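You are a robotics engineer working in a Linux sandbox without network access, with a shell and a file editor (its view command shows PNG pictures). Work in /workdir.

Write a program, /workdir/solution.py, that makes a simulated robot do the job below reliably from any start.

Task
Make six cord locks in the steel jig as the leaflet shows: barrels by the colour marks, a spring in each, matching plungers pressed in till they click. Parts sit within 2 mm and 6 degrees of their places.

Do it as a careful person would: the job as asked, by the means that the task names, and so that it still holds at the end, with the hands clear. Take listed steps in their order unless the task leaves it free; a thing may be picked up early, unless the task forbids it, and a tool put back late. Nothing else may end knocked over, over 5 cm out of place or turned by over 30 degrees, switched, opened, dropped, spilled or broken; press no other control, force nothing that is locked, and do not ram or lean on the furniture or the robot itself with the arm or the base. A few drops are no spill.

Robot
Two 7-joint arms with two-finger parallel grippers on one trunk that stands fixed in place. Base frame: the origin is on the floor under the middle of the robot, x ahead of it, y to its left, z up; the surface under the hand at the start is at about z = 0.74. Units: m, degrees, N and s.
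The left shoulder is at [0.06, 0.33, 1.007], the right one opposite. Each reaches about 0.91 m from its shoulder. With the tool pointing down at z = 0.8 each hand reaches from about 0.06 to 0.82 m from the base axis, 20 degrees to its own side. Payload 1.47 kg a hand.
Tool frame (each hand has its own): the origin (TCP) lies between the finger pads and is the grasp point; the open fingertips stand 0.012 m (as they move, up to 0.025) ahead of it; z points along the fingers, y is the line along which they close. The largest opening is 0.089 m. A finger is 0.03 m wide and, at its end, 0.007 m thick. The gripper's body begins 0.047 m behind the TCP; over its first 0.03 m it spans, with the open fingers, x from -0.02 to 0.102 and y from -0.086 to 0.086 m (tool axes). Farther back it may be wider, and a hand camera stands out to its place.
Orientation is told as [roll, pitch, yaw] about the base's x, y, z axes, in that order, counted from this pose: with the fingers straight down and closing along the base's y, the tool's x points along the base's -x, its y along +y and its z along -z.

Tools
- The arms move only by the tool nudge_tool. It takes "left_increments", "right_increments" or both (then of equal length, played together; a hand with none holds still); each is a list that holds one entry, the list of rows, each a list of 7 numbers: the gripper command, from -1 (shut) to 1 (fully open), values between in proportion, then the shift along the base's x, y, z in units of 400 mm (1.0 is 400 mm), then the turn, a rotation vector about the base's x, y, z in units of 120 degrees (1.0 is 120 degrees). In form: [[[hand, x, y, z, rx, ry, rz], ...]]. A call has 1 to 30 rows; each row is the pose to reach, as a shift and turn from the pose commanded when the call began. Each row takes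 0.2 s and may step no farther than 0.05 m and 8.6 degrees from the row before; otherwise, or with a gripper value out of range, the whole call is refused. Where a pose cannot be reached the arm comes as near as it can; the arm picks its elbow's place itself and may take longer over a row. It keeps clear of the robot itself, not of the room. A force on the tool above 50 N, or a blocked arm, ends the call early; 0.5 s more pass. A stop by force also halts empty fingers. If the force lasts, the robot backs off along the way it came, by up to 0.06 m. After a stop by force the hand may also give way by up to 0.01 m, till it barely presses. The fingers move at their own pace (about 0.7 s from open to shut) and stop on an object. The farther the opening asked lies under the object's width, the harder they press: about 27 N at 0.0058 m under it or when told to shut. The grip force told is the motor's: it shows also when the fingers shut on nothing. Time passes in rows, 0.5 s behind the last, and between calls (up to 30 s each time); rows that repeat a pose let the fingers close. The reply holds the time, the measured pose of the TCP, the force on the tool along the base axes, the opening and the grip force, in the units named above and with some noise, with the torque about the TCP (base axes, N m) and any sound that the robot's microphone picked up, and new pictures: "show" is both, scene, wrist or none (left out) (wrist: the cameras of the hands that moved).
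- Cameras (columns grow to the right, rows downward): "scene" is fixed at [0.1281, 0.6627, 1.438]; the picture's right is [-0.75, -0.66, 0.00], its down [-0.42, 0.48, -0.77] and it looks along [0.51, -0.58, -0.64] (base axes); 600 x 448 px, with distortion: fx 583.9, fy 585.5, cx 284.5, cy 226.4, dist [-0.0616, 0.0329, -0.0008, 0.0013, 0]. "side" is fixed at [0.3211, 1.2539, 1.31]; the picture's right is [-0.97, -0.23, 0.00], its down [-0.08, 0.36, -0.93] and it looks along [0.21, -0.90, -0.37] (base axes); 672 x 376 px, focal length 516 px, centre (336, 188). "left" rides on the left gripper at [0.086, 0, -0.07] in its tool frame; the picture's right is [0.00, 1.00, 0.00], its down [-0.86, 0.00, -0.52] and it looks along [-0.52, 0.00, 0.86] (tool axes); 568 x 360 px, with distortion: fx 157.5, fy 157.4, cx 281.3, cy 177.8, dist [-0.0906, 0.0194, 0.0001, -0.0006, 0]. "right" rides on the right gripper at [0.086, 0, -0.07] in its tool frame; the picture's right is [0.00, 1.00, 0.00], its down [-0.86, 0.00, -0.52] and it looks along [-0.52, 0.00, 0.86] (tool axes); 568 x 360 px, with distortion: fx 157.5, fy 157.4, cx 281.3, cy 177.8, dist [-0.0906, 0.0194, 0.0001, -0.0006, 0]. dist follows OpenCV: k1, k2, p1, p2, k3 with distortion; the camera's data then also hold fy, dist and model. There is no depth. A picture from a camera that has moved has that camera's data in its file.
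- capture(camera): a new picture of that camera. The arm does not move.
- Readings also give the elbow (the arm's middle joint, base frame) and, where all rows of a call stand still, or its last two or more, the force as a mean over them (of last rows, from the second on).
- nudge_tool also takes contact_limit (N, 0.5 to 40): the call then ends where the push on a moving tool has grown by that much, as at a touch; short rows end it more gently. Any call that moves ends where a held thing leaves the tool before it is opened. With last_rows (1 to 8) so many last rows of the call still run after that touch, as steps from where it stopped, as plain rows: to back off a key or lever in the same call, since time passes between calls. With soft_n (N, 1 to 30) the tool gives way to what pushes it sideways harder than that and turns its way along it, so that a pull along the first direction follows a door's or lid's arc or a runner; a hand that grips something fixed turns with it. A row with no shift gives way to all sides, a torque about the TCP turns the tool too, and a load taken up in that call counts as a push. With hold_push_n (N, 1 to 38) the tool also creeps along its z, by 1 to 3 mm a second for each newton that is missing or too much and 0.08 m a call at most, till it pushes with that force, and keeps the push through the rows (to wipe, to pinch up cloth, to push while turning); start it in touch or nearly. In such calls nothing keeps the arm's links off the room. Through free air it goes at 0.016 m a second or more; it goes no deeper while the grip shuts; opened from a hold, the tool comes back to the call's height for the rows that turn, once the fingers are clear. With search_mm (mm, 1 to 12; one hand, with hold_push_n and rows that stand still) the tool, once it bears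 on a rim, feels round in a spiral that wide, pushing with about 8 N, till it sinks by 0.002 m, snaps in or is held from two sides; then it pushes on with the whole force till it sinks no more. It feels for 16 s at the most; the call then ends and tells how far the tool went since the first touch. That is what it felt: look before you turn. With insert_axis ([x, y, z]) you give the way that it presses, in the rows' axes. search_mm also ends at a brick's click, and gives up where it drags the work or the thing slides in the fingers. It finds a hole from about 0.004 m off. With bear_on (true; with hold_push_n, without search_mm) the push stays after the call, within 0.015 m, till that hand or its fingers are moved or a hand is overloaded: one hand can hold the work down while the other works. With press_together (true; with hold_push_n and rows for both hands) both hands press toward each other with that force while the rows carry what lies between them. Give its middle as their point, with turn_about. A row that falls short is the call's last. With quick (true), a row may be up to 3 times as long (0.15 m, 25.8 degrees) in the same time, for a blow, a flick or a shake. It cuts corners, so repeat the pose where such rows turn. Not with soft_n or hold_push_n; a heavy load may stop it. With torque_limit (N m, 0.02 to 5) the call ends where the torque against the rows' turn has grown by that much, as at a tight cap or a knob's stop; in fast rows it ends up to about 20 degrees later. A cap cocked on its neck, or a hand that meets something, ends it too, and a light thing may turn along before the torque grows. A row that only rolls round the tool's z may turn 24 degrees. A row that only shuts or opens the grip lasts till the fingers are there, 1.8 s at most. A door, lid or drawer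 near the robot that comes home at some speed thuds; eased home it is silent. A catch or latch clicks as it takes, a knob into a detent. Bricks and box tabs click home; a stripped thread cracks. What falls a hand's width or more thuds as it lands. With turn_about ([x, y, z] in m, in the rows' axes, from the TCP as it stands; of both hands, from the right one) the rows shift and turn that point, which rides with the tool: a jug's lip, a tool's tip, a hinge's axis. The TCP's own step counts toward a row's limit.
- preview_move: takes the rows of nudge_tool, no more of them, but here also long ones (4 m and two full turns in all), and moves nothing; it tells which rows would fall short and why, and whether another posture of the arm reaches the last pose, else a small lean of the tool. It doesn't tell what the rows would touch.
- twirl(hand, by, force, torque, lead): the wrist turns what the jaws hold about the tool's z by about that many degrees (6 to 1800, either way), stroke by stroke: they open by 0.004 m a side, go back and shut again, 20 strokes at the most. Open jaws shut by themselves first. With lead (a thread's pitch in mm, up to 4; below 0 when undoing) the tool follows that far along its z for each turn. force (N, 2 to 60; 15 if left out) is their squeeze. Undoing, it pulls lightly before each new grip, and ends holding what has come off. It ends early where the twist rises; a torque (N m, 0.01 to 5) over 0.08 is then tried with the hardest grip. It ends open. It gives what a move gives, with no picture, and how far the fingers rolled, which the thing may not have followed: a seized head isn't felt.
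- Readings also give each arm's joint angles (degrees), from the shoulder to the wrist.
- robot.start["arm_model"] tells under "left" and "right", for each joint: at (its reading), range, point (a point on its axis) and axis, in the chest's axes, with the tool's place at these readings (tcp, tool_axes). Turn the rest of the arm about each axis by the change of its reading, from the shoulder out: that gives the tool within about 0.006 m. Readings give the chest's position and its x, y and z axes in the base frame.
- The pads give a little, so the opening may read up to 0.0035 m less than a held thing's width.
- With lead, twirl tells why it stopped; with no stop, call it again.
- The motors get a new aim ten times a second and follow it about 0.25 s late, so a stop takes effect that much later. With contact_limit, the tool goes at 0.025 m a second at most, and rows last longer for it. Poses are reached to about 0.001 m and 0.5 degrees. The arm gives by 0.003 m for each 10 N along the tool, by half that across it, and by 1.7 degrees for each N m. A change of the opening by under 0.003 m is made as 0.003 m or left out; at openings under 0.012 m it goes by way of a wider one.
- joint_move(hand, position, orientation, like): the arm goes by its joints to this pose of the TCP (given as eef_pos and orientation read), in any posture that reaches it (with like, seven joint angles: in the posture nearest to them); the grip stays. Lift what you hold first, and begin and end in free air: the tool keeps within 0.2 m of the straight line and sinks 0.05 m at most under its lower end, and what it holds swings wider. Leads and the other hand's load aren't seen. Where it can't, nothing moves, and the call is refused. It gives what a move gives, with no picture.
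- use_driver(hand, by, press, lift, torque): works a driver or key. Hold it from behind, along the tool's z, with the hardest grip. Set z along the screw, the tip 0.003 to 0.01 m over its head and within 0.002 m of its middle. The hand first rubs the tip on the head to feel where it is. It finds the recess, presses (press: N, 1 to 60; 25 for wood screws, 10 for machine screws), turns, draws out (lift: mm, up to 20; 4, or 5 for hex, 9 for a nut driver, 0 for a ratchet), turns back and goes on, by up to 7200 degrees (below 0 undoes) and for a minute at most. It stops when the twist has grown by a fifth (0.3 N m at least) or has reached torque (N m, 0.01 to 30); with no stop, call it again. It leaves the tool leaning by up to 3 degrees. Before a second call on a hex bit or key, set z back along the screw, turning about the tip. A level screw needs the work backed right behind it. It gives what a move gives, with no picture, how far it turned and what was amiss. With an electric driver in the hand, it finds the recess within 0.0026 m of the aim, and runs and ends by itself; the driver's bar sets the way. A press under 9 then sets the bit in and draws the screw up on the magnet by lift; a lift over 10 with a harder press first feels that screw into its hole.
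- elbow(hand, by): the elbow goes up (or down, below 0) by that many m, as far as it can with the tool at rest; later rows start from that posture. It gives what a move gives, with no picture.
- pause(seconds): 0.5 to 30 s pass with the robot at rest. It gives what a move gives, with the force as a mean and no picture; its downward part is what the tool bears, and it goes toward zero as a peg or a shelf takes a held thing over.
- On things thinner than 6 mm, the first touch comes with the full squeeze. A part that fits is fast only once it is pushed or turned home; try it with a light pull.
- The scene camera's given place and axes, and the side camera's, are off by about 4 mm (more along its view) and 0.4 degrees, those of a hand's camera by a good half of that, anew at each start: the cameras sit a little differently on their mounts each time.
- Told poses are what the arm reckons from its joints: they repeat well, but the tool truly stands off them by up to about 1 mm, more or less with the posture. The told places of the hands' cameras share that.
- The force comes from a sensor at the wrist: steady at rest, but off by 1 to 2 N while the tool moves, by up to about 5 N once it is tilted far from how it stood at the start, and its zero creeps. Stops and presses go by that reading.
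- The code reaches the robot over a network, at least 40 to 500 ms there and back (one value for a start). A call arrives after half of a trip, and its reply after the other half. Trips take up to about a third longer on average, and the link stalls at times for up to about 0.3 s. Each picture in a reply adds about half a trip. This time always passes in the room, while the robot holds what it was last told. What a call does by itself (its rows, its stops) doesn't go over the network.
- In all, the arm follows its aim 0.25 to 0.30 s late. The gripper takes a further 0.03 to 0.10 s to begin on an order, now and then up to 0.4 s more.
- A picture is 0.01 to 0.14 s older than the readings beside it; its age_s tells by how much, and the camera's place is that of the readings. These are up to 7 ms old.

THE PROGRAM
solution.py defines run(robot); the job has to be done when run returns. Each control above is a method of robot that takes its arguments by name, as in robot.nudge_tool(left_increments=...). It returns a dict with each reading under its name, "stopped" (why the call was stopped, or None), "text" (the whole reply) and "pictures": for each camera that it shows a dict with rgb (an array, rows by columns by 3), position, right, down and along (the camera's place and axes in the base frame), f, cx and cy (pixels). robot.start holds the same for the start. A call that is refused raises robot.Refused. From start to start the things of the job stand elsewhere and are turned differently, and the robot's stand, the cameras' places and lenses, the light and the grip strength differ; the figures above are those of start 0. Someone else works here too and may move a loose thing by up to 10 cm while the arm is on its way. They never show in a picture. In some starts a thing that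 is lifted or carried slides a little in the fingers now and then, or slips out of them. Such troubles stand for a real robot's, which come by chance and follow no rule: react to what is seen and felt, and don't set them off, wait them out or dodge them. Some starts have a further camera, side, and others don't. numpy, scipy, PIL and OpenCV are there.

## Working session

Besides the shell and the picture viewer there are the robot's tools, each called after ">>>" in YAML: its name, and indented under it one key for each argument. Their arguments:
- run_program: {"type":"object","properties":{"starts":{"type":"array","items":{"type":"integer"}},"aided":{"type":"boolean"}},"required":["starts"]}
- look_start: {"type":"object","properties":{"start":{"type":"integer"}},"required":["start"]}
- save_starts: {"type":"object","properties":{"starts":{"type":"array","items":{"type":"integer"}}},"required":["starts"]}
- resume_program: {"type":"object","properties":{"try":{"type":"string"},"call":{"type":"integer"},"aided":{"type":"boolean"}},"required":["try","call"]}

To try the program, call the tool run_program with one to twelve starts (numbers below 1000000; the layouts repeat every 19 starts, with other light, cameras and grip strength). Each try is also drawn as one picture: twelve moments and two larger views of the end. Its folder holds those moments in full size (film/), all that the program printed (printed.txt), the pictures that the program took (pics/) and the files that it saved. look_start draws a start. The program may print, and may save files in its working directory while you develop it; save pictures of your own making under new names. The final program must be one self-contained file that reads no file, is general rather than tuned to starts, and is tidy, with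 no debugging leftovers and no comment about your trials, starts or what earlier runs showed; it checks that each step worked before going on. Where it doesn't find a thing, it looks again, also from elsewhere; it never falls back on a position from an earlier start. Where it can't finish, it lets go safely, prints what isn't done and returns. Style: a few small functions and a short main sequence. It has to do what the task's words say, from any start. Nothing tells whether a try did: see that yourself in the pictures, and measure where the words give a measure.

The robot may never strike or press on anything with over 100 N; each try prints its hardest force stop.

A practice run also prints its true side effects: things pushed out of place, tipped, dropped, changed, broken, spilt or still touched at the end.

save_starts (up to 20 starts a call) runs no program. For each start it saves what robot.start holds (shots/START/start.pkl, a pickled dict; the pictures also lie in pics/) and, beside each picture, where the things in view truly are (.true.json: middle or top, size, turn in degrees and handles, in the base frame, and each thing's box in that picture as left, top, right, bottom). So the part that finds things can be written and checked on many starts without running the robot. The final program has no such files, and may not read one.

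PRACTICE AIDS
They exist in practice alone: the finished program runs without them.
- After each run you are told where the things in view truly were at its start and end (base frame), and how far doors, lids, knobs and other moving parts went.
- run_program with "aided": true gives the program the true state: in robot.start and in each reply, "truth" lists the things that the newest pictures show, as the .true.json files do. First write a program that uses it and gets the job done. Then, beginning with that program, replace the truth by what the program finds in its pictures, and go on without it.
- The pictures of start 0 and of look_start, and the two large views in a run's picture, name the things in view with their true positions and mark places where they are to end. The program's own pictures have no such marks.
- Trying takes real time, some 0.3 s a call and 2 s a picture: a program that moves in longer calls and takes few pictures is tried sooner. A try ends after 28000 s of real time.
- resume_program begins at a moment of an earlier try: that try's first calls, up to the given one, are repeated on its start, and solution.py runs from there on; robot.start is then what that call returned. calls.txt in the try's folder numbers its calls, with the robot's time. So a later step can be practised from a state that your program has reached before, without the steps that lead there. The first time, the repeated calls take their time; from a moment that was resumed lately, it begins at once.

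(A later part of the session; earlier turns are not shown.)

>>> run_program:
  starts: [19,20,21,23,28,29,30,31,32,33,34,35]
  aided: true

```text
start 19: the program ran to its end; ended at 1483 s after 782 calls; force stops 0; side effects: none; picture: runs/043_start19/film.png
truly, at the start (base frame, m): steel lock jig middle [0.699, 0.16, 0.75], turned 102.0 degrees; red flat barrel middle [0.619, 0.361, 0.755], turned -143.0 degrees; large lock spring middle [0.525, 0.015, 0.749], turned -101.0 degrees; blue flat barrel middle [0.703, 0.478, 0.755], turned -97.0 degrees; large lock spring middle [0.622, -0.064, 0.756], turned -41.0 degrees; yellow flat barrel middle [0.593, 0.429, 0.755], turned -163.0 degrees; large lock spring middle [0.534, -0.153, 0.749], turned -164.0 degrees; blue flat barrel middle [0.689, 0.335, 0.755], turned -23.0 degrees; large lock spring middle [0.621, -0.126, 0.756], turned 59.0 degrees; yellow flat barrel middle [0.684, 0.431, 0.755], turned -71.0 degrees; large lock spring middle [0.626, -0.236, 0.749], turned -40.0 degrees; red flat barrel middle [0.573, 0.275, 0.755], turned 110.0 degrees; large lock spring middle [0.538, -0.115, 0.749], turned -96.0 degrees; red flat plunger middle [0.721, -0.111, 0.761], turned -91.0 degrees; blue flat plunger middle [0.676, -0.053, 0.761], turned -91.0 degrees; yellow flat plunger middle [0.882, -0.132, 0.748], turned -152.0 degrees
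truly, at the end (base frame, m): steel lock jig middle [0.699, 0.16, 0.75], turned 102.0 degrees; red flat barrel middle [0.671, 0.267, 0.765], turned -78.0 degrees; large lock spring middle [0.716, 0.051, 0.761], turned -72.0 degrees; blue flat barrel middle [0.689, 0.18, 0.765], turned -78.0 degrees; large lock spring middle [0.706, 0.094, 0.761], turned -10.0 degrees; yellow flat barrel middle [0.68, 0.223, 0.765], turned 102.0 degrees; large lock spring middle [0.68, 0.223, 0.761], turned -100.0 degrees; blue flat barrel middle [0.707, 0.095, 0.765], turned -78.0 degrees; large lock spring middle [0.697, 0.138, 0.761], turned 115.0 degrees; yellow flat barrel middle [0.698, 0.137, 0.765], turned -78.0 degrees; large lock spring middle [0.671, 0.267, 0.761], turned 77.0 degrees; red flat barrel middle [0.716, 0.051, 0.765], turned 102.0 degrees; large lock spring middle [0.688, 0.18, 0.761], turned -20.0 degrees; red flat plunger middle [0.716, 0.051, 0.785], turned -77.0 degrees; blue flat plunger middle [0.707, 0.095, 0.785], turned -78.0 degrees; yellow flat plunger middle [0.68, 0.223, 0.785], turned 102.0 degrees
[782] 6 of 6 cord locks are made.
[782] calls 782 real s 1664 moves 1184 pics 173

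start 20: the program ran to its end; ended at 2412 s after 1026 calls; force stops 0; side effects: none; picture: runs/043_start20/film.png
truly, at the start (base frame, m): steel lock jig middle [0.626, 0.221, 0.75], turned 36.0 degrees; red flat barrel middle [0.618, 0.455, 0.755], turned -110.0 degrees; blue flat barrel middle [0.573, 0.455, 0.755], turned 150.0 degrees; large lock spring middle [0.574, 0.001, 0.756], turned -41.0 degrees; yellow flat barrel middle [0.396, 0.381, 0.755], turned -86.0 degrees; large lock spring middle [0.573, -0.03, 0.756], turned 9.0 degrees; blue flat barrel middle [0.687, 0.442, 0.755], turned -75.0 degrees; large lock spring middle [0.43, -0.082, 0.749], turned 97.0 degrees; yellow flat barrel middle [0.806, 0.455, 0.755], turned 173.0 degrees; large lock spring middle [0.573, -0.092, 0.756], turned 109.0 degrees; red flat barrel middle [0.577, 0.393, 0.755], turned 71.0 degrees; large lock spring middle [0.505, -0.191, 0.749], turned 143.0 degrees; red flat plunger middle [0.673, -0.047, 0.761], turned -91.0 degrees; blue flat plunger middle [0.628, 0.012, 0.761], turned -91.0 degrees; yellow flat plunger middle [0.798, -0.182, 0.748], turned -9.0 degrees; blue flat plunger middle [0.642, -0.219, 0.748], turned 125.0 degrees
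truly, at the end (base frame, m): steel lock jig middle [0.626, 0.221, 0.75], turned 36.0 degrees; red flat barrel middle [0.712, 0.291, 0.765], turned -144.0 degrees; blue flat barrel middle [0.637, 0.24, 0.768], turned -142.0 degrees; yellow flat barrel middle [0.605, 0.214, 0.765], turned -144.0 degrees; large lock spring middle [0.675, 0.265, 0.761], turned -10.0 degrees; blue flat barrel middle [0.569, 0.187, 0.765], turned -144.0 degrees; large lock spring middle [0.762, 0.292, 0.745], turned -82.0 degrees; yellow flat barrel middle [0.676, 0.264, 0.765], turned -144.0 degrees; red flat barrel middle [0.533, 0.162, 0.765], turned 36.0 degrees; large lock spring middle [0.637, 0.239, 0.765], turned 141.0 degrees; red flat plunger middle [0.673, -0.047, 0.761], turned -91.0 degrees; blue flat plunger middle [0.628, 0.012, 0.761], turned -91.0 degrees; yellow flat plunger middle [0.798, -0.182, 0.748], turned -9.0 degrees; blue flat plunger middle [0.642, -0.219, 0.748], turned 125.0 degrees; yellow flat plunger middle [0.627, -0.046, 0.761], turned -91.0 degrees; red flat plunger middle [0.765, -0.059, 0.748], turned 90.0 degrees
[1026] Not done: pocket 1 lacks its plunger
[1026] Not done: pocket 2 lacks its plunger
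[1026] Not done: pocket 3 lacks its plunger
[1026] Not done: pocket 4 lacks its plunger
[1026] Not done: pocket 5 lacks its plunger
[1026] Not done: pocket 6 lacks its spring, plunger
[1026] 0 of 6 cord locks are made.
[1026] calls 1026 real s 2299 moves 1537 pics 236

start 21: the program ran to its end; ended at 1080 s after 629 calls; force stops 0; side effects: none; picture: runs/043_start21/film.png
truly, at the start (base frame, m): steel lock jig middle [0.606, 0.165, 0.75], turned 151.0 degrees; red flat barrel middle [0.623, 0.347, 0.755], turned -141.0 degrees; large lock spring middle [0.686, -0.03, 0.749], turned -179.0 degrees; blue flat barrel middle [0.567, 0.376, 0.755], turned -91.0 degrees; large lock spring middle [0.473, 0.008, 0.749], turned -175.0 degrees; yellow flat barrel middle [0.503, 0.399, 0.755], turned 119.0 degrees; large lock spring middle [0.463, -0.127, 0.749], turned 93.0 degrees; blue flat barrel middle [0.683, 0.305, 0.755], turned -24.0 degrees; large lock spring middle [0.37, -0.079, 0.749], turned -72.0 degrees; yellow flat barrel middle [0.708, 0.465, 0.755], turned 129.0 degrees; large lock spring middle [0.401, -0.14, 0.749], turned -7.0 degrees; red flat barrel middle [0.572, 0.318, 0.755], turned -97.0 degrees; large lock spring middle [0.385, -0.252, 0.749], turned 36.0 degrees; red flat plunger middle [0.668, -0.155, 0.761], turned -90.0 degrees; blue flat plunger middle [0.622, -0.097, 0.761], turned -90.0 degrees; yellow flat plunger middle [0.727, -0.311, 0.748], turned 180.0 degrees
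truly, at the end (base frame, m): steel lock jig middle [0.606, 0.165, 0.75], turned 151.0 degrees; red flat barrel middle [0.507, 0.213, 0.765], turned -29.0 degrees; blue flat barrel middle [0.584, 0.17, 0.765], turned -29.0 degrees; large lock spring middle [0.7, 0.107, 0.761], turned -88.0 degrees; yellow flat barrel middle [0.623, 0.149, 0.765], turned 151.0 degrees; large lock spring middle [0.662, 0.128, 0.761], turned -171.0 degrees; blue flat barrel middle [0.661, 0.128, 0.765], turned -29.0 degrees; large lock spring middle [0.623, 0.149, 0.761], turned 46.0 degrees; yellow flat barrel middle [0.546, 0.192, 0.765], turned 151.0 degrees; large lock spring middle [0.584, 0.17, 0.761], turned 83.0 degrees; red flat barrel middle [0.7, 0.107, 0.765], turned -29.0 degrees; large lock spring middle [0.545, 0.191, 0.761], turned -172.0 degrees; red flat plunger middle [0.507, 0.213, 0.785], turned 151.0 degrees; blue flat plunger middle [0.661, 0.128, 0.785], turned -29.0 degrees; yellow flat plunger middle [0.546, 0.192, 0.785], turned -29.0 degrees; blue flat plunger middle [0.584, 0.17, 0.785], turned -29.0 degrees
[629] 6 of 6 cord locks are made.
[629] calls 629 real s 1270 moves 931 pics 135

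start 23: the program ran to its end; ended at 2005 s after 960 calls; force stops 0; side effects: none; picture: runs/043_start23/film.png
truly, at the start (base frame, m): steel lock jig middle [0.641, 0.059, 0.75], turned -19.0 degrees; red flat barrel middle [0.441, 0.272, 0.755], turned 161.0 degrees; large lock spring middle [0.428, -0.013, 0.749], turned 12.0 degrees; blue flat barrel middle [0.682, 0.462, 0.755], turned -102.0 degrees; large lock spring middle [0.506, -0.095, 0.749], turned 143.0 degrees; yellow flat barrel middle [0.682, 0.397, 0.755], turned 143.0 degrees; large lock spring middle [0.517, -0.13, 0.749], turned -56.0 degrees; blue flat barrel middle [0.608, 0.22, 0.755], turned 122.0 degrees; large lock spring middle [0.618, -0.17, 0.756], turned 60.0 degrees; yellow flat barrel middle [0.736, 0.436, 0.755], turned 22.0 degrees; large lock spring middle [0.657, -0.287, 0.749], turned 163.0 degrees; red flat barrel middle [0.742, 0.334, 0.755], turned -164.0 degrees; large lock spring middle [0.519, -0.241, 0.749], turned -100.0 degrees; red flat plunger middle [0.787, -0.17, 0.748], turned 89.0 degrees; blue flat plunger middle [0.672, -0.097, 0.761], turned -90.0 degrees; yellow flat plunger middle [0.875, -0.277, 0.748], turned -129.0 degrees
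truly, at the end (base frame, m): steel lock jig middle [0.641, 0.059, 0.75], turned -19.0 degrees; red flat barrel middle [0.748, 0.029, 0.765], turned 160.0 degrees; large lock spring middle [0.623, 0.071, 0.761], turned -83.0 degrees; blue flat barrel middle [0.664, 0.058, 0.765], turned 158.0 degrees; yellow flat barrel middle [0.622, 0.071, 0.765], turned 161.0 degrees; blue flat barrel middle [0.58, 0.086, 0.765], turned 162.0 degrees; large lock spring middle [0.665, 0.058, 0.761], turned 113.0 degrees; yellow flat barrel middle [0.706, 0.043, 0.765], turned -19.0 degrees; large lock spring middle [0.706, 0.044, 0.761], turned -125.0 degrees; red flat barrel middle [0.539, 0.1, 0.765], turned 162.0 degrees; large lock spring middle [0.724, 0.016, 0.765], turned 75.0 degrees; red flat plunger middle [0.787, -0.17, 0.748], turned 89.0 degrees; blue flat plunger middle [0.672, -0.097, 0.761], turned -90.0 degrees; yellow flat plunger middle [0.875, -0.277, 0.748], turned -129.0 degrees; blue flat plunger middle [0.568, -0.303, 0.748], turned 127.0 degrees; yellow flat plunger middle [0.672, -0.155, 0.761], turned -90.0 degrees
[960] Not done: pocket 1 lacks its plunger
[960] Not done: pocket 2 lacks its plunger
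[960] Not done: pocket 3 lacks its plunger
[960] Not done: pocket 4 lacks its plunger
[960] Not done: pocket 5 lacks its plunger
[960] Not done: pocket 6 lacks its spring, plunger
[960] 0 of 6 cord locks are made.
[960] calls 960 real s 2102 moves 1442 pics 205

start 28: the program ran to its end; ended at 1465 s after 796 calls; force stops 0; side effects: none; picture: runs/043_start28/film.png
truly, at the start (base frame, m): steel lock jig middle [0.694, 0.153, 0.75], turned -110.0 degrees; red flat barrel middle [0.561, 0.334, 0.755], turned -54.0 degrees; large lock spring middle [0.513, 0.041, 0.749], turned 0.0 degrees; blue flat barrel middle [0.676, 0.488, 0.755], turned -32.0 degrees; large lock spring middle [0.576, 0.008, 0.749], turned -166.0 degrees; yellow flat barrel middle [0.531, 0.395, 0.755], turned 9.0 degrees; large lock spring middle [0.543, -0.07, 0.749], turned 10.0 degrees; blue flat barrel middle [0.671, 0.443, 0.755], turned -114.0 degrees; large lock spring middle [0.647, -0.134, 0.756], turned 66.0 degrees; yellow flat barrel middle [0.784, 0.385, 0.755], turned 161.0 degrees; large lock spring middle [0.514, -0.15, 0.749], turned -105.0 degrees; red flat barrel middle [0.632, 0.337, 0.755], turned 20.0 degrees; large lock spring middle [0.586, -0.166, 0.749], turned 139.0 degrees; red flat plunger middle [0.744, -0.107, 0.761], turned -84.0 degrees; blue flat plunger middle [0.692, -0.055, 0.761], turned -84.0 degrees; yellow flat plunger middle [0.751, -0.165, 0.761], turned -84.0 degrees
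truly, at the end (base frame, m): steel lock jig middle [0.694, 0.153, 0.75], turned -110.0 degrees; red flat barrel middle [0.662, 0.047, 0.765], turned 70.0 degrees; large lock spring middle [0.723, 0.214, 0.761], turned 12.0 degrees; blue flat barrel middle [0.692, 0.131, 0.765], turned 70.0 degrees; large lock spring middle [0.737, 0.255, 0.761], turned -178.0 degrees; yellow flat barrel middle [0.678, 0.089, 0.765], turned -109.0 degrees; large lock spring middle [0.708, 0.172, 0.761], turned 24.0 degrees; blue flat barrel middle [0.722, 0.214, 0.765], turned -109.0 degrees; large lock spring middle [0.693, 0.131, 0.761], turned 87.0 degrees; yellow flat barrel middle [0.708, 0.172, 0.765], turned -110.0 degrees; large lock spring middle [0.678, 0.09, 0.761], turned -78.0 degrees; red flat barrel middle [0.737, 0.255, 0.765], turned 70.0 degrees; large lock spring middle [0.662, 0.048, 0.761], turned 9.0 degrees; red flat plunger middle [0.662, 0.047, 0.785], turned -108.0 degrees; blue flat plunger middle [0.722, 0.214, 0.785], turned -108.0 degrees; yellow flat plunger middle [0.678, 0.089, 0.785], turned -110.0 degrees
[796] 6 of 6 cord locks are made.
[796] calls 796 real s 1596 moves 1171 pics 176

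start 29: the program ran to its end; ended at 1217 s after 677 calls; force stops 0; side effects: none; picture: runs/043_start29/film.png
truly, at the start (base frame, m): steel lock jig middle [0.665, 0.196, 0.75], turned -6.0 degrees; red flat barrel middle [0.506, 0.284, 0.755], turned 179.0 degrees; large lock spring middle [0.668, 0.125, 0.749], turned 135.0 degrees; blue flat barrel middle [0.661, 0.542, 0.755], turned 75.0 degrees; large lock spring middle [0.509, 0.117, 0.749], turned 55.0 degrees; yellow flat barrel middle [0.625, 0.418, 0.755], turned 178.0 degrees; large lock spring middle [0.618, -0.039, 0.756], turned 10.0 degrees; blue flat barrel middle [0.802, 0.385, 0.755], turned -62.0 degrees; large lock spring middle [0.618, -0.07, 0.756], turned 60.0 degrees; yellow flat barrel middle [0.705, 0.352, 0.755], turned -76.0 degrees; large lock spring middle [0.469, -0.016, 0.749], turned 170.0 degrees; red flat barrel middle [0.535, 0.33, 0.755], turned 36.0 degrees; large lock spring middle [0.543, -0.12, 0.749], turned 55.0 degrees; red flat plunger middle [0.852, 0.04, 0.748], turned -123.0 degrees; blue flat plunger middle [0.662, 0.091, 0.748], turned -5.0 degrees; yellow flat plunger middle [0.8, -0.125, 0.748], turned -114.0 degrees
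truly, at the end (base frame, m): steel lock jig middle [0.665, 0.196, 0.75], turned -6.0 degrees; red flat barrel middle [0.556, 0.214, 0.765], turned 174.0 degrees; blue flat barrel middle [0.688, 0.199, 0.765], turned -6.0 degrees; large lock spring middle [0.509, 0.117, 0.749], turned 55.0 degrees; yellow flat barrel middle [0.731, 0.195, 0.765], turned 173.0 degrees; large lock spring middle [0.618, -0.039, 0.756], turned 10.0 degrees; blue flat barrel middle [0.599, 0.209, 0.765], turned -6.0 degrees; large lock spring middle [0.618, -0.07, 0.756], turned 60.0 degrees; yellow flat barrel middle [0.644, 0.205, 0.765], turned -6.0 degrees; large lock spring middle [0.469, -0.016, 0.749], turned 170.0 degrees; red flat barrel middle [0.648, 0.205, 0.795], turned 15.0 degrees; large lock spring middle [0.543, -0.12, 0.749], turned 55.0 degrees; red flat plunger middle [0.852, 0.04, 0.748], turned -123.0 degrees; blue flat plunger middle [0.662, 0.091, 0.748], turned -5.0 degrees; yellow flat plunger middle [0.8, -0.125, 0.748], turned -114.0 degrees; blue flat plunger middle [0.672, -0.113, 0.761], turned -90.0 degrees
[677] Not done: pocket 1 lacks its spring, plunger
[677] Not done: pocket 2 lacks its spring, plunger
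[677] Not done: pocket 3 lacks its spring, plunger
[677] Not done: pocket 4 lacks its spring, plunger
[677] Not done: pocket 5 lacks its spring, plunger
[677] Not done: pocket 6 lacks its barrel, spring, plunger
[677] 0 of 6 cord locks are made.
[677] calls 677 real s 1483 moves 818 pics 198

start 30: the program ran to its end; ended at 1942 s after 1073 calls; force stops 0; side effects: none; picture: runs/043_start30/film.png
truly, at the start (base frame, m): steel lock jig middle [0.551, 0.088, 0.75], turned 173.0 degrees; red flat barrel middle [0.53, 0.271, 0.755], turned 109.0 degrees; large lock spring middle [0.467, -0.006, 0.749], turned -111.0 degrees; blue flat barrel middle [0.487, 0.326, 0.755], turned 168.0 degrees; large lock spring middle [0.353, 0.022, 0.749], turned 69.0 degrees; yellow flat barrel middle [0.556, 0.442, 0.755], turned -101.0 degrees; large lock spring middle [0.565, -0.144, 0.756], turned 25.0 degrees; blue flat barrel middle [0.699, 0.302, 0.755], turned 23.0 degrees; large lock spring middle [0.395, -0.071, 0.749], turned 28.0 degrees; yellow flat barrel middle [0.674, 0.43, 0.755], turned 118.0 degrees; large lock spring middle [0.401, -0.128, 0.749], turned 155.0 degrees; red flat barrel middle [0.447, 0.269, 0.755], turned 45.0 degrees; large lock spring middle [0.484, -0.242, 0.749], turned 176.0 degrees; red flat plunger middle [0.666, -0.134, 0.761], turned -75.0 degrees; blue flat plunger middle [0.606, -0.089, 0.761], turned -75.0 degrees; yellow flat plunger middle [0.681, -0.19, 0.761], turned -75.0 degrees
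truly, at the end (base frame, m): steel lock jig middle [0.551, 0.088, 0.75], turned 173.0 degrees; red flat barrel middle [0.659, 0.068, 0.765], turned 173.0 degrees; blue flat barrel middle [0.616, 0.074, 0.765], turned 172.0 degrees; large lock spring middle [0.529, 0.084, 0.761], turned 8.0 degrees; yellow flat barrel middle [0.572, 0.079, 0.765], turned 173.0 degrees; blue flat barrel middle [0.528, 0.085, 0.765], turned 173.0 degrees; yellow flat barrel middle [0.485, 0.09, 0.765], turned 173.0 degrees; red flat barrel middle [0.442, 0.097, 0.765], turned -7.0 degrees; large lock spring middle [0.485, 0.09, 0.761], turned -116.0 degrees; red flat plunger middle [0.442, 0.097, 0.785], turned -7.0 degrees; blue flat plunger middle [0.616, 0.074, 0.785], turned -8.0 degrees; yellow flat plunger middle [0.485, 0.09, 0.785], turned 172.0 degrees; blue flat plunger middle [0.528, 0.085, 0.785], turned -7.0 degrees; yellow flat plunger middle [0.572, 0.079, 0.785], turned 173.0 degrees; red flat plunger middle [0.659, 0.068, 0.785], turned -7.0 degrees; orange back stop middle [0.495, -0.545, 0.746], turned -10.0 degrees
[1073] 6 of 6 cord locks are made.
[1073] calls 1073 real s 2115 moves 1421 pics 217

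start 31: the program ran to its end; ended at 2635 s after 1239 calls; force stops 0; side effects: none; picture: runs/043_start31/film.png
truly, at the start (base frame, m): steel lock jig middle [0.568, 0.248, 0.75], turned 67.0 degrees; red flat barrel middle [0.465, 0.433, 0.755], turned 174.0 degrees; large lock spring middle [0.407, 0.096, 0.749], turned -143.0 degrees; blue flat barrel middle [0.656, 0.419, 0.755], turned 84.0 degrees; large lock spring middle [0.461, 0.075, 0.749], turned -90.0 degrees; yellow flat barrel middle [0.397, 0.455, 0.755], turned 16.0 degrees; large lock spring middle [0.518, -0.039, 0.756], turned 10.0 degrees; blue flat barrel middle [0.713, 0.371, 0.755], turned 170.0 degrees; large lock spring middle [0.518, -0.07, 0.756], turned 60.0 degrees; yellow flat barrel middle [0.699, 0.537, 0.755], turned 153.0 degrees; large lock spring middle [0.518, -0.101, 0.756], turned 110.0 degrees; red flat barrel middle [0.712, 0.441, 0.755], turned -11.0 degrees; large lock spring middle [0.474, -0.102, 0.745], turned 105.0 degrees; red flat plunger middle [0.757, -0.067, 0.748], turned 13.0 degrees; blue flat plunger middle [0.572, 0.003, 0.761], turned -90.0 degrees; yellow flat plunger middle [0.715, -0.045, 0.748], turned -83.0 degrees
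truly, at the end (base frame, m): steel lock jig middle [0.568, 0.248, 0.75], turned 67.0 degrees; red flat barrel middle [0.52, 0.149, 0.765], turned -113.0 degrees; blue flat barrel middle [0.571, 0.271, 0.765], turned 68.0 degrees; yellow flat barrel middle [0.588, 0.312, 0.765], turned -112.0 degrees; blue flat barrel middle [0.538, 0.19, 0.765], turned 67.0 degrees; yellow flat barrel middle [0.554, 0.231, 0.765], turned 67.0 degrees; red flat barrel middle [0.605, 0.352, 0.765], turned 67.0 degrees; large lock spring middle [0.605, 0.352, 0.761], turned 115.0 degrees; red flat plunger middle [0.52, 0.149, 0.785], turned 68.0 degrees; blue flat plunger middle [0.538, 0.19, 0.785], turned -113.0 degrees; yellow flat plunger middle [0.588, 0.312, 0.785], turned 68.0 degrees; blue flat plunger middle [0.571, 0.271, 0.785], turned -112.0 degrees; yellow flat plunger middle [0.554, 0.231, 0.785], turned -113.0 degrees; red flat plunger middle [0.605, 0.352, 0.785], turned -112.0 degrees; orange back stop middle [0.495, -0.445, 0.746], turned -10.0 degrees; silver stripper plate middle [0.53, -0.318, 0.758], turned -87.0 degrees
[1239] 6 of 6 cord locks are made.
[1239] calls 1239 real s 2583 moves 1753 pics 280

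start 32: the program ran to its end; ended at 1696 s after 932 calls; force stops 0; side effects: none; picture: runs/043_start32/film.png
truly, at the start (base frame, m): steel lock jig middle [0.621, 0.223, 0.75], turned -25.0 degrees; red flat barrel middle [0.591, 0.41, 0.755], turned -48.0 degrees; large lock spring middle [0.512, 0.1, 0.749], turned 86.0 degrees; blue flat barrel middle [0.532, 0.613, 0.755], turned -79.0 degrees; large lock spring middle [0.48, 0.102, 0.749], turned 37.0 degrees; yellow flat barrel middle [0.558, 0.489, 0.755], turned -22.0 degrees; large lock spring middle [0.498, 0.03, 0.749], turned 166.0 degrees; blue flat barrel middle [0.732, 0.452, 0.755], turned -165.0 degrees; large lock spring middle [0.533, -0.083, 0.749], turned 93.0 degrees; yellow flat barrel middle [0.747, 0.527, 0.755], turned -35.0 degrees; large lock spring middle [0.603, -0.123, 0.749], turned -31.0 degrees; red flat barrel middle [0.637, 0.491, 0.755], turned 147.0 degrees; large lock spring middle [0.524, -0.169, 0.749], turned -174.0 degrees; red flat plunger middle [0.718, -0.005, 0.761], turned -90.0 degrees; blue flat plunger middle [0.643, 0.113, 0.748], turned -126.0 degrees; yellow flat plunger middle [0.822, -0.058, 0.748], turned 98.0 degrees
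truly, at the end (base frame, m): steel lock jig middle [0.621, 0.223, 0.75], turned -25.0 degrees; red flat barrel middle [0.524, 0.275, 0.765], turned -25.0 degrees; large lock spring middle [0.525, 0.275, 0.761], turned 171.0 degrees; blue flat barrel middle [0.644, 0.22, 0.765], turned 155.0 degrees; large lock spring middle [0.564, 0.258, 0.761], turned 145.0 degrees; yellow flat barrel middle [0.604, 0.238, 0.765], turned -26.0 degrees; large lock spring middle [0.604, 0.238, 0.761], turned -102.0 degrees; blue flat barrel middle [0.564, 0.257, 0.765], turned 155.0 degrees; large lock spring middle [0.723, 0.182, 0.761], turned -15.0 degrees; yellow flat barrel middle [0.683, 0.201, 0.765], turned 156.0 degrees; large lock spring middle [0.683, 0.202, 0.761], turned 52.0 degrees; red flat barrel middle [0.723, 0.182, 0.765], turned 155.0 degrees; large lock spring middle [0.643, 0.22, 0.761], turned -71.0 degrees; red flat plunger middle [0.723, 0.182, 0.785], turned -25.0 degrees; blue flat plunger middle [0.644, 0.22, 0.785], turned 155.0 degrees; yellow flat plunger middle [0.683, 0.201, 0.785], turned -26.0 degrees
[932] 6 of 6 cord locks are made.
[932] calls 932 real s 1833 moves 1316 pics 182

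start 33: the program ran to its end; ended at 2343 s after 1250 calls; force stops 0; side effects: none; picture: runs/043_start33/film.png
truly, at the start (base frame, m): steel lock jig middle [0.587, 0.178, 0.75], turned 112.0 degrees; red flat barrel middle [0.364, 0.349, 0.755], turned -80.0 degrees; large lock spring middle [0.518, -0.027, 0.756], turned -90.0 degrees; blue flat barrel middle [0.525, 0.518, 0.755], turned 177.0 degrees; large lock spring middle [0.343, -0.013, 0.749], turned 102.0 degrees; yellow flat barrel middle [0.51, 0.466, 0.755], turned 170.0 degrees; large lock spring middle [0.518, -0.089, 0.756], turned 10.0 degrees; blue flat barrel middle [0.651, 0.372, 0.755], turned 149.0 degrees; large lock spring middle [0.404, -0.099, 0.749], turned -26.0 degrees; yellow flat barrel middle [0.583, 0.48, 0.755], turned 115.0 degrees; large lock spring middle [0.47, -0.149, 0.749], turned -60.0 degrees; red flat barrel middle [0.57, 0.412, 0.755], turned -118.0 degrees; large lock spring middle [0.393, -0.241, 0.749], turned -126.0 degrees; red flat plunger middle [0.723, -0.18, 0.748], turned 180.0 degrees; blue flat plunger middle [0.572, -0.047, 0.761], turned -90.0 degrees; yellow flat plunger middle [0.602, -0.229, 0.748], turned -177.0 degrees
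truly, at the end (base frame, m): steel lock jig middle [0.586, 0.178, 0.75], turned 112.0 degrees; red flat barrel middle [0.54, 0.278, 0.765], turned -68.0 degrees; blue flat barrel middle [0.573, 0.196, 0.765], turned 113.0 degrees; yellow flat barrel middle [0.589, 0.155, 0.765], turned 112.0 degrees; blue flat barrel middle [0.605, 0.114, 0.765], turned 112.0 degrees; yellow flat barrel middle [0.556, 0.237, 0.765], turned 112.0 degrees; red flat barrel middle [0.621, 0.074, 0.765], turned 112.0 degrees; red flat plunger middle [0.54, 0.278, 0.785], turned -69.0 degrees; blue flat plunger middle [0.605, 0.114, 0.785], turned -68.0 degrees; yellow flat plunger middle [0.556, 0.237, 0.785], turned 112.0 degrees; blue flat plunger middle [0.573, 0.196, 0.785], turned -69.0 degrees; yellow flat plunger middle [0.589, 0.155, 0.785], turned -68.0 degrees; red flat plunger middle [0.621, 0.074, 0.785], turned -68.0 degrees; orange back stop middle [0.495, -0.495, 0.746], turned -10.0 degrees; silver stripper plate middle [0.53, -0.368, 0.758], turned -87.0 degrees; purple pack middle [0.513, 0.62, 0.75], turned 1.0 degrees
[1250] 6 of 6 cord locks are made.
[1250] calls 1250 real s 2411 moves 1712 pics 226

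start 34: the program ran to its end; ended at 2359 s after 969 calls; force stops 0; side effects: none; picture: runs/043_start34/film.png
truly, at the start (base frame, m): steel lock jig middle [0.481, 0.124, 0.75], turned 154.0 degrees; red flat barrel middle [0.44, 0.399, 0.755], turned -140.0 degrees; large lock spring middle [0.396, 0.001, 0.749], turned -14.0 degrees; blue flat barrel middle [0.508, 0.503, 0.755], turned 51.0 degrees; large lock spring middle [0.446, 0.001, 0.749], turned 70.0 degrees; yellow flat barrel middle [0.334, 0.339, 0.755], turned -8.0 degrees; large lock spring middle [0.379, -0.034, 0.749], turned 154.0 degrees; blue flat barrel middle [0.494, 0.338, 0.755], turned -128.0 degrees; large lock spring middle [0.518, -0.12, 0.756], turned 60.0 degrees; yellow flat barrel middle [0.745, 0.442, 0.755], turned -137.0 degrees; large lock spring middle [0.34, -0.104, 0.749], turned -72.0 degrees; red flat barrel middle [0.614, 0.335, 0.755], turned -67.0 degrees; large lock spring middle [0.518, -0.182, 0.756], turned 160.0 degrees; red flat plunger middle [0.656, -0.127, 0.748], turned 174.0 degrees; blue flat plunger middle [0.535, 0.016, 0.748], turned 143.0 degrees; yellow flat plunger middle [0.618, -0.163, 0.761], turned -90.0 degrees
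truly, at the end (base frame, m): steel lock jig middle [0.481, 0.124, 0.75], turned 154.0 degrees; red flat barrel middle [0.578, 0.07, 0.765], turned 154.0 degrees; large lock spring middle [0.538, 0.089, 0.761], turned -69.0 degrees; blue flat barrel middle [0.538, 0.089, 0.765], turned -25.0 degrees; large lock spring middle [0.578, 0.069, 0.761], turned -16.0 degrees; yellow flat barrel middle [0.497, 0.109, 0.765], turned -26.0 degrees; large lock spring middle [0.497, 0.108, 0.761], turned 78.0 degrees; blue flat barrel middle [0.457, 0.126, 0.767], turned 153.0 degrees; yellow flat barrel middle [0.419, 0.147, 0.765], turned 157.0 degrees; large lock spring middle [0.42, 0.147, 0.761], turned -36.0 degrees; red flat barrel middle [0.378, 0.164, 0.767], turned -26.0 degrees; red flat plunger middle [0.656, -0.127, 0.748], turned 174.0 degrees; blue flat plunger middle [0.535, 0.016, 0.748], turned 143.0 degrees; yellow flat plunger middle [0.4, -0.06, 0.754], turned -45.0 degrees; blue flat plunger middle [0.572, -0.163, 0.761], turned -90.0 degrees; yellow flat plunger middle [0.572, -0.105, 0.761], turned -90.0 degrees
[969] Not done: pocket 1 lacks its plunger
[969] Not done: pocket 2 lacks its plunger
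[969] Not done: pocket 3 lacks its plunger
[969] Not done: pocket 4 lacks its plunger
[969] Not done: pocket 5 lacks its plunger
[969] Not done: pocket 6 lacks its spring, plunger
[969] 0 of 6 cord locks are made.
[969] calls 969 real s 2304 moves 1541 pics 254

start 35: the program ran to its end; ended at 1878 s after 1051 calls; force stops 0; side effects: none; picture: runs/043_start35/film.png
truly, at the start (base frame, m): steel lock jig middle [0.629, 0.088, 0.75], turned 120.0 degrees; red flat barrel middle [0.455, 0.181, 0.755], turned 39.0 degrees; large lock spring middle [0.6, -0.089, 0.749], turned 169.0 degrees; blue flat barrel middle [0.597, 0.34, 0.755], turned -155.0 degrees; large lock spring middle [0.415, 0.049, 0.749], turned -64.0 degrees; yellow flat barrel middle [0.504, 0.25, 0.755], turned -97.0 degrees; large lock spring middle [0.545, -0.224, 0.749], turned 138.0 degrees; blue flat barrel middle [0.778, 0.331, 0.755], turned 169.0 degrees; large lock spring middle [0.419, -0.193, 0.749], turned 18.0 degrees; yellow flat barrel middle [0.612, 0.255, 0.755], turned 180.0 degrees; large lock spring middle [0.565, -0.322, 0.749], turned -52.0 degrees; red flat barrel middle [0.56, 0.281, 0.755], turned 103.0 degrees; large lock spring middle [0.648, -0.303, 0.749], turned 38.0 degrees; red flat plunger middle [0.748, -0.176, 0.761], turned -91.0 degrees; blue flat plunger middle [0.703, -0.118, 0.761], turned -91.0 degrees; yellow flat plunger middle [0.747, -0.234, 0.761], turned -91.0 degrees
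truly, at the end (base frame, m): steel lock jig middle [0.629, 0.088, 0.75], turned 120.0 degrees; red flat barrel middle [0.679, -0.01, 0.765], turned -60.0 degrees; large lock spring middle [0.679, -0.011, 0.761], turned 167.0 degrees; blue flat barrel middle [0.657, 0.029, 0.765], turned 120.0 degrees; large lock spring middle [0.656, 0.029, 0.761], turned 24.0 degrees; yellow flat barrel middle [0.591, 0.142, 0.765], turned -60.0 degrees; blue flat barrel middle [0.613, 0.104, 0.765], turned -60.0 degrees; yellow flat barrel middle [0.635, 0.066, 0.765], turned 120.0 degrees; red flat barrel middle [0.569, 0.18, 0.765], turned 120.0 degrees; red flat plunger middle [0.569, 0.18, 0.785], turned -61.0 degrees; blue flat plunger middle [0.657, 0.029, 0.785], turned -60.0 degrees; yellow flat plunger middle [0.635, 0.066, 0.785], turned -60.0 degrees; blue flat plunger middle [0.613, 0.104, 0.785], turned -60.0 degrees; yellow flat plunger middle [0.591, 0.142, 0.785], turned -60.0 degrees; red flat plunger middle [0.679, -0.01, 0.785], turned -60.0 degrees; purple pack middle [0.613, 0.52, 0.75], turned 1.0 degrees
[1051] 6 of 6 cord locks are made.
[1051] calls 1051 real s 2074 moves 1425 pics 210
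```

```bash
cd /workdir; ls; cat build.sh; wc -l src/*; ls runs | tail -20
```

```text
__pycache__
build.sh
geo.py
lg.sh
lib0.py
lib1.py
pics
runs
shots
solution.py
src
start0
tmp
v.py
#!/bin/bash
cd /workdir
if [ "$1" = final ]; then cat src/[a-y]_*.py > solution.py; else cat src/[a-z]_*.py > solution.py; fi
python3 -m py_compile solution.py && wc -l solution.py
  192 src/a_shapes.py
  202 src/b_view.py
  272 src/c_scene.py
  141 src/d_arm.py
  171 src/e_plan.py
  516 src/f_job.py
   80 src/z_debug.py
 1574 total
042_start2
042_start3
042_start4
042_start5
042_start6
042_start7
042_start8
042_start9
043_start19
043_start20
043_start21
043_start23
043_start28
043_start29
043_start30
043_start31
043_start32
043_start33
043_start34
043_start35
```

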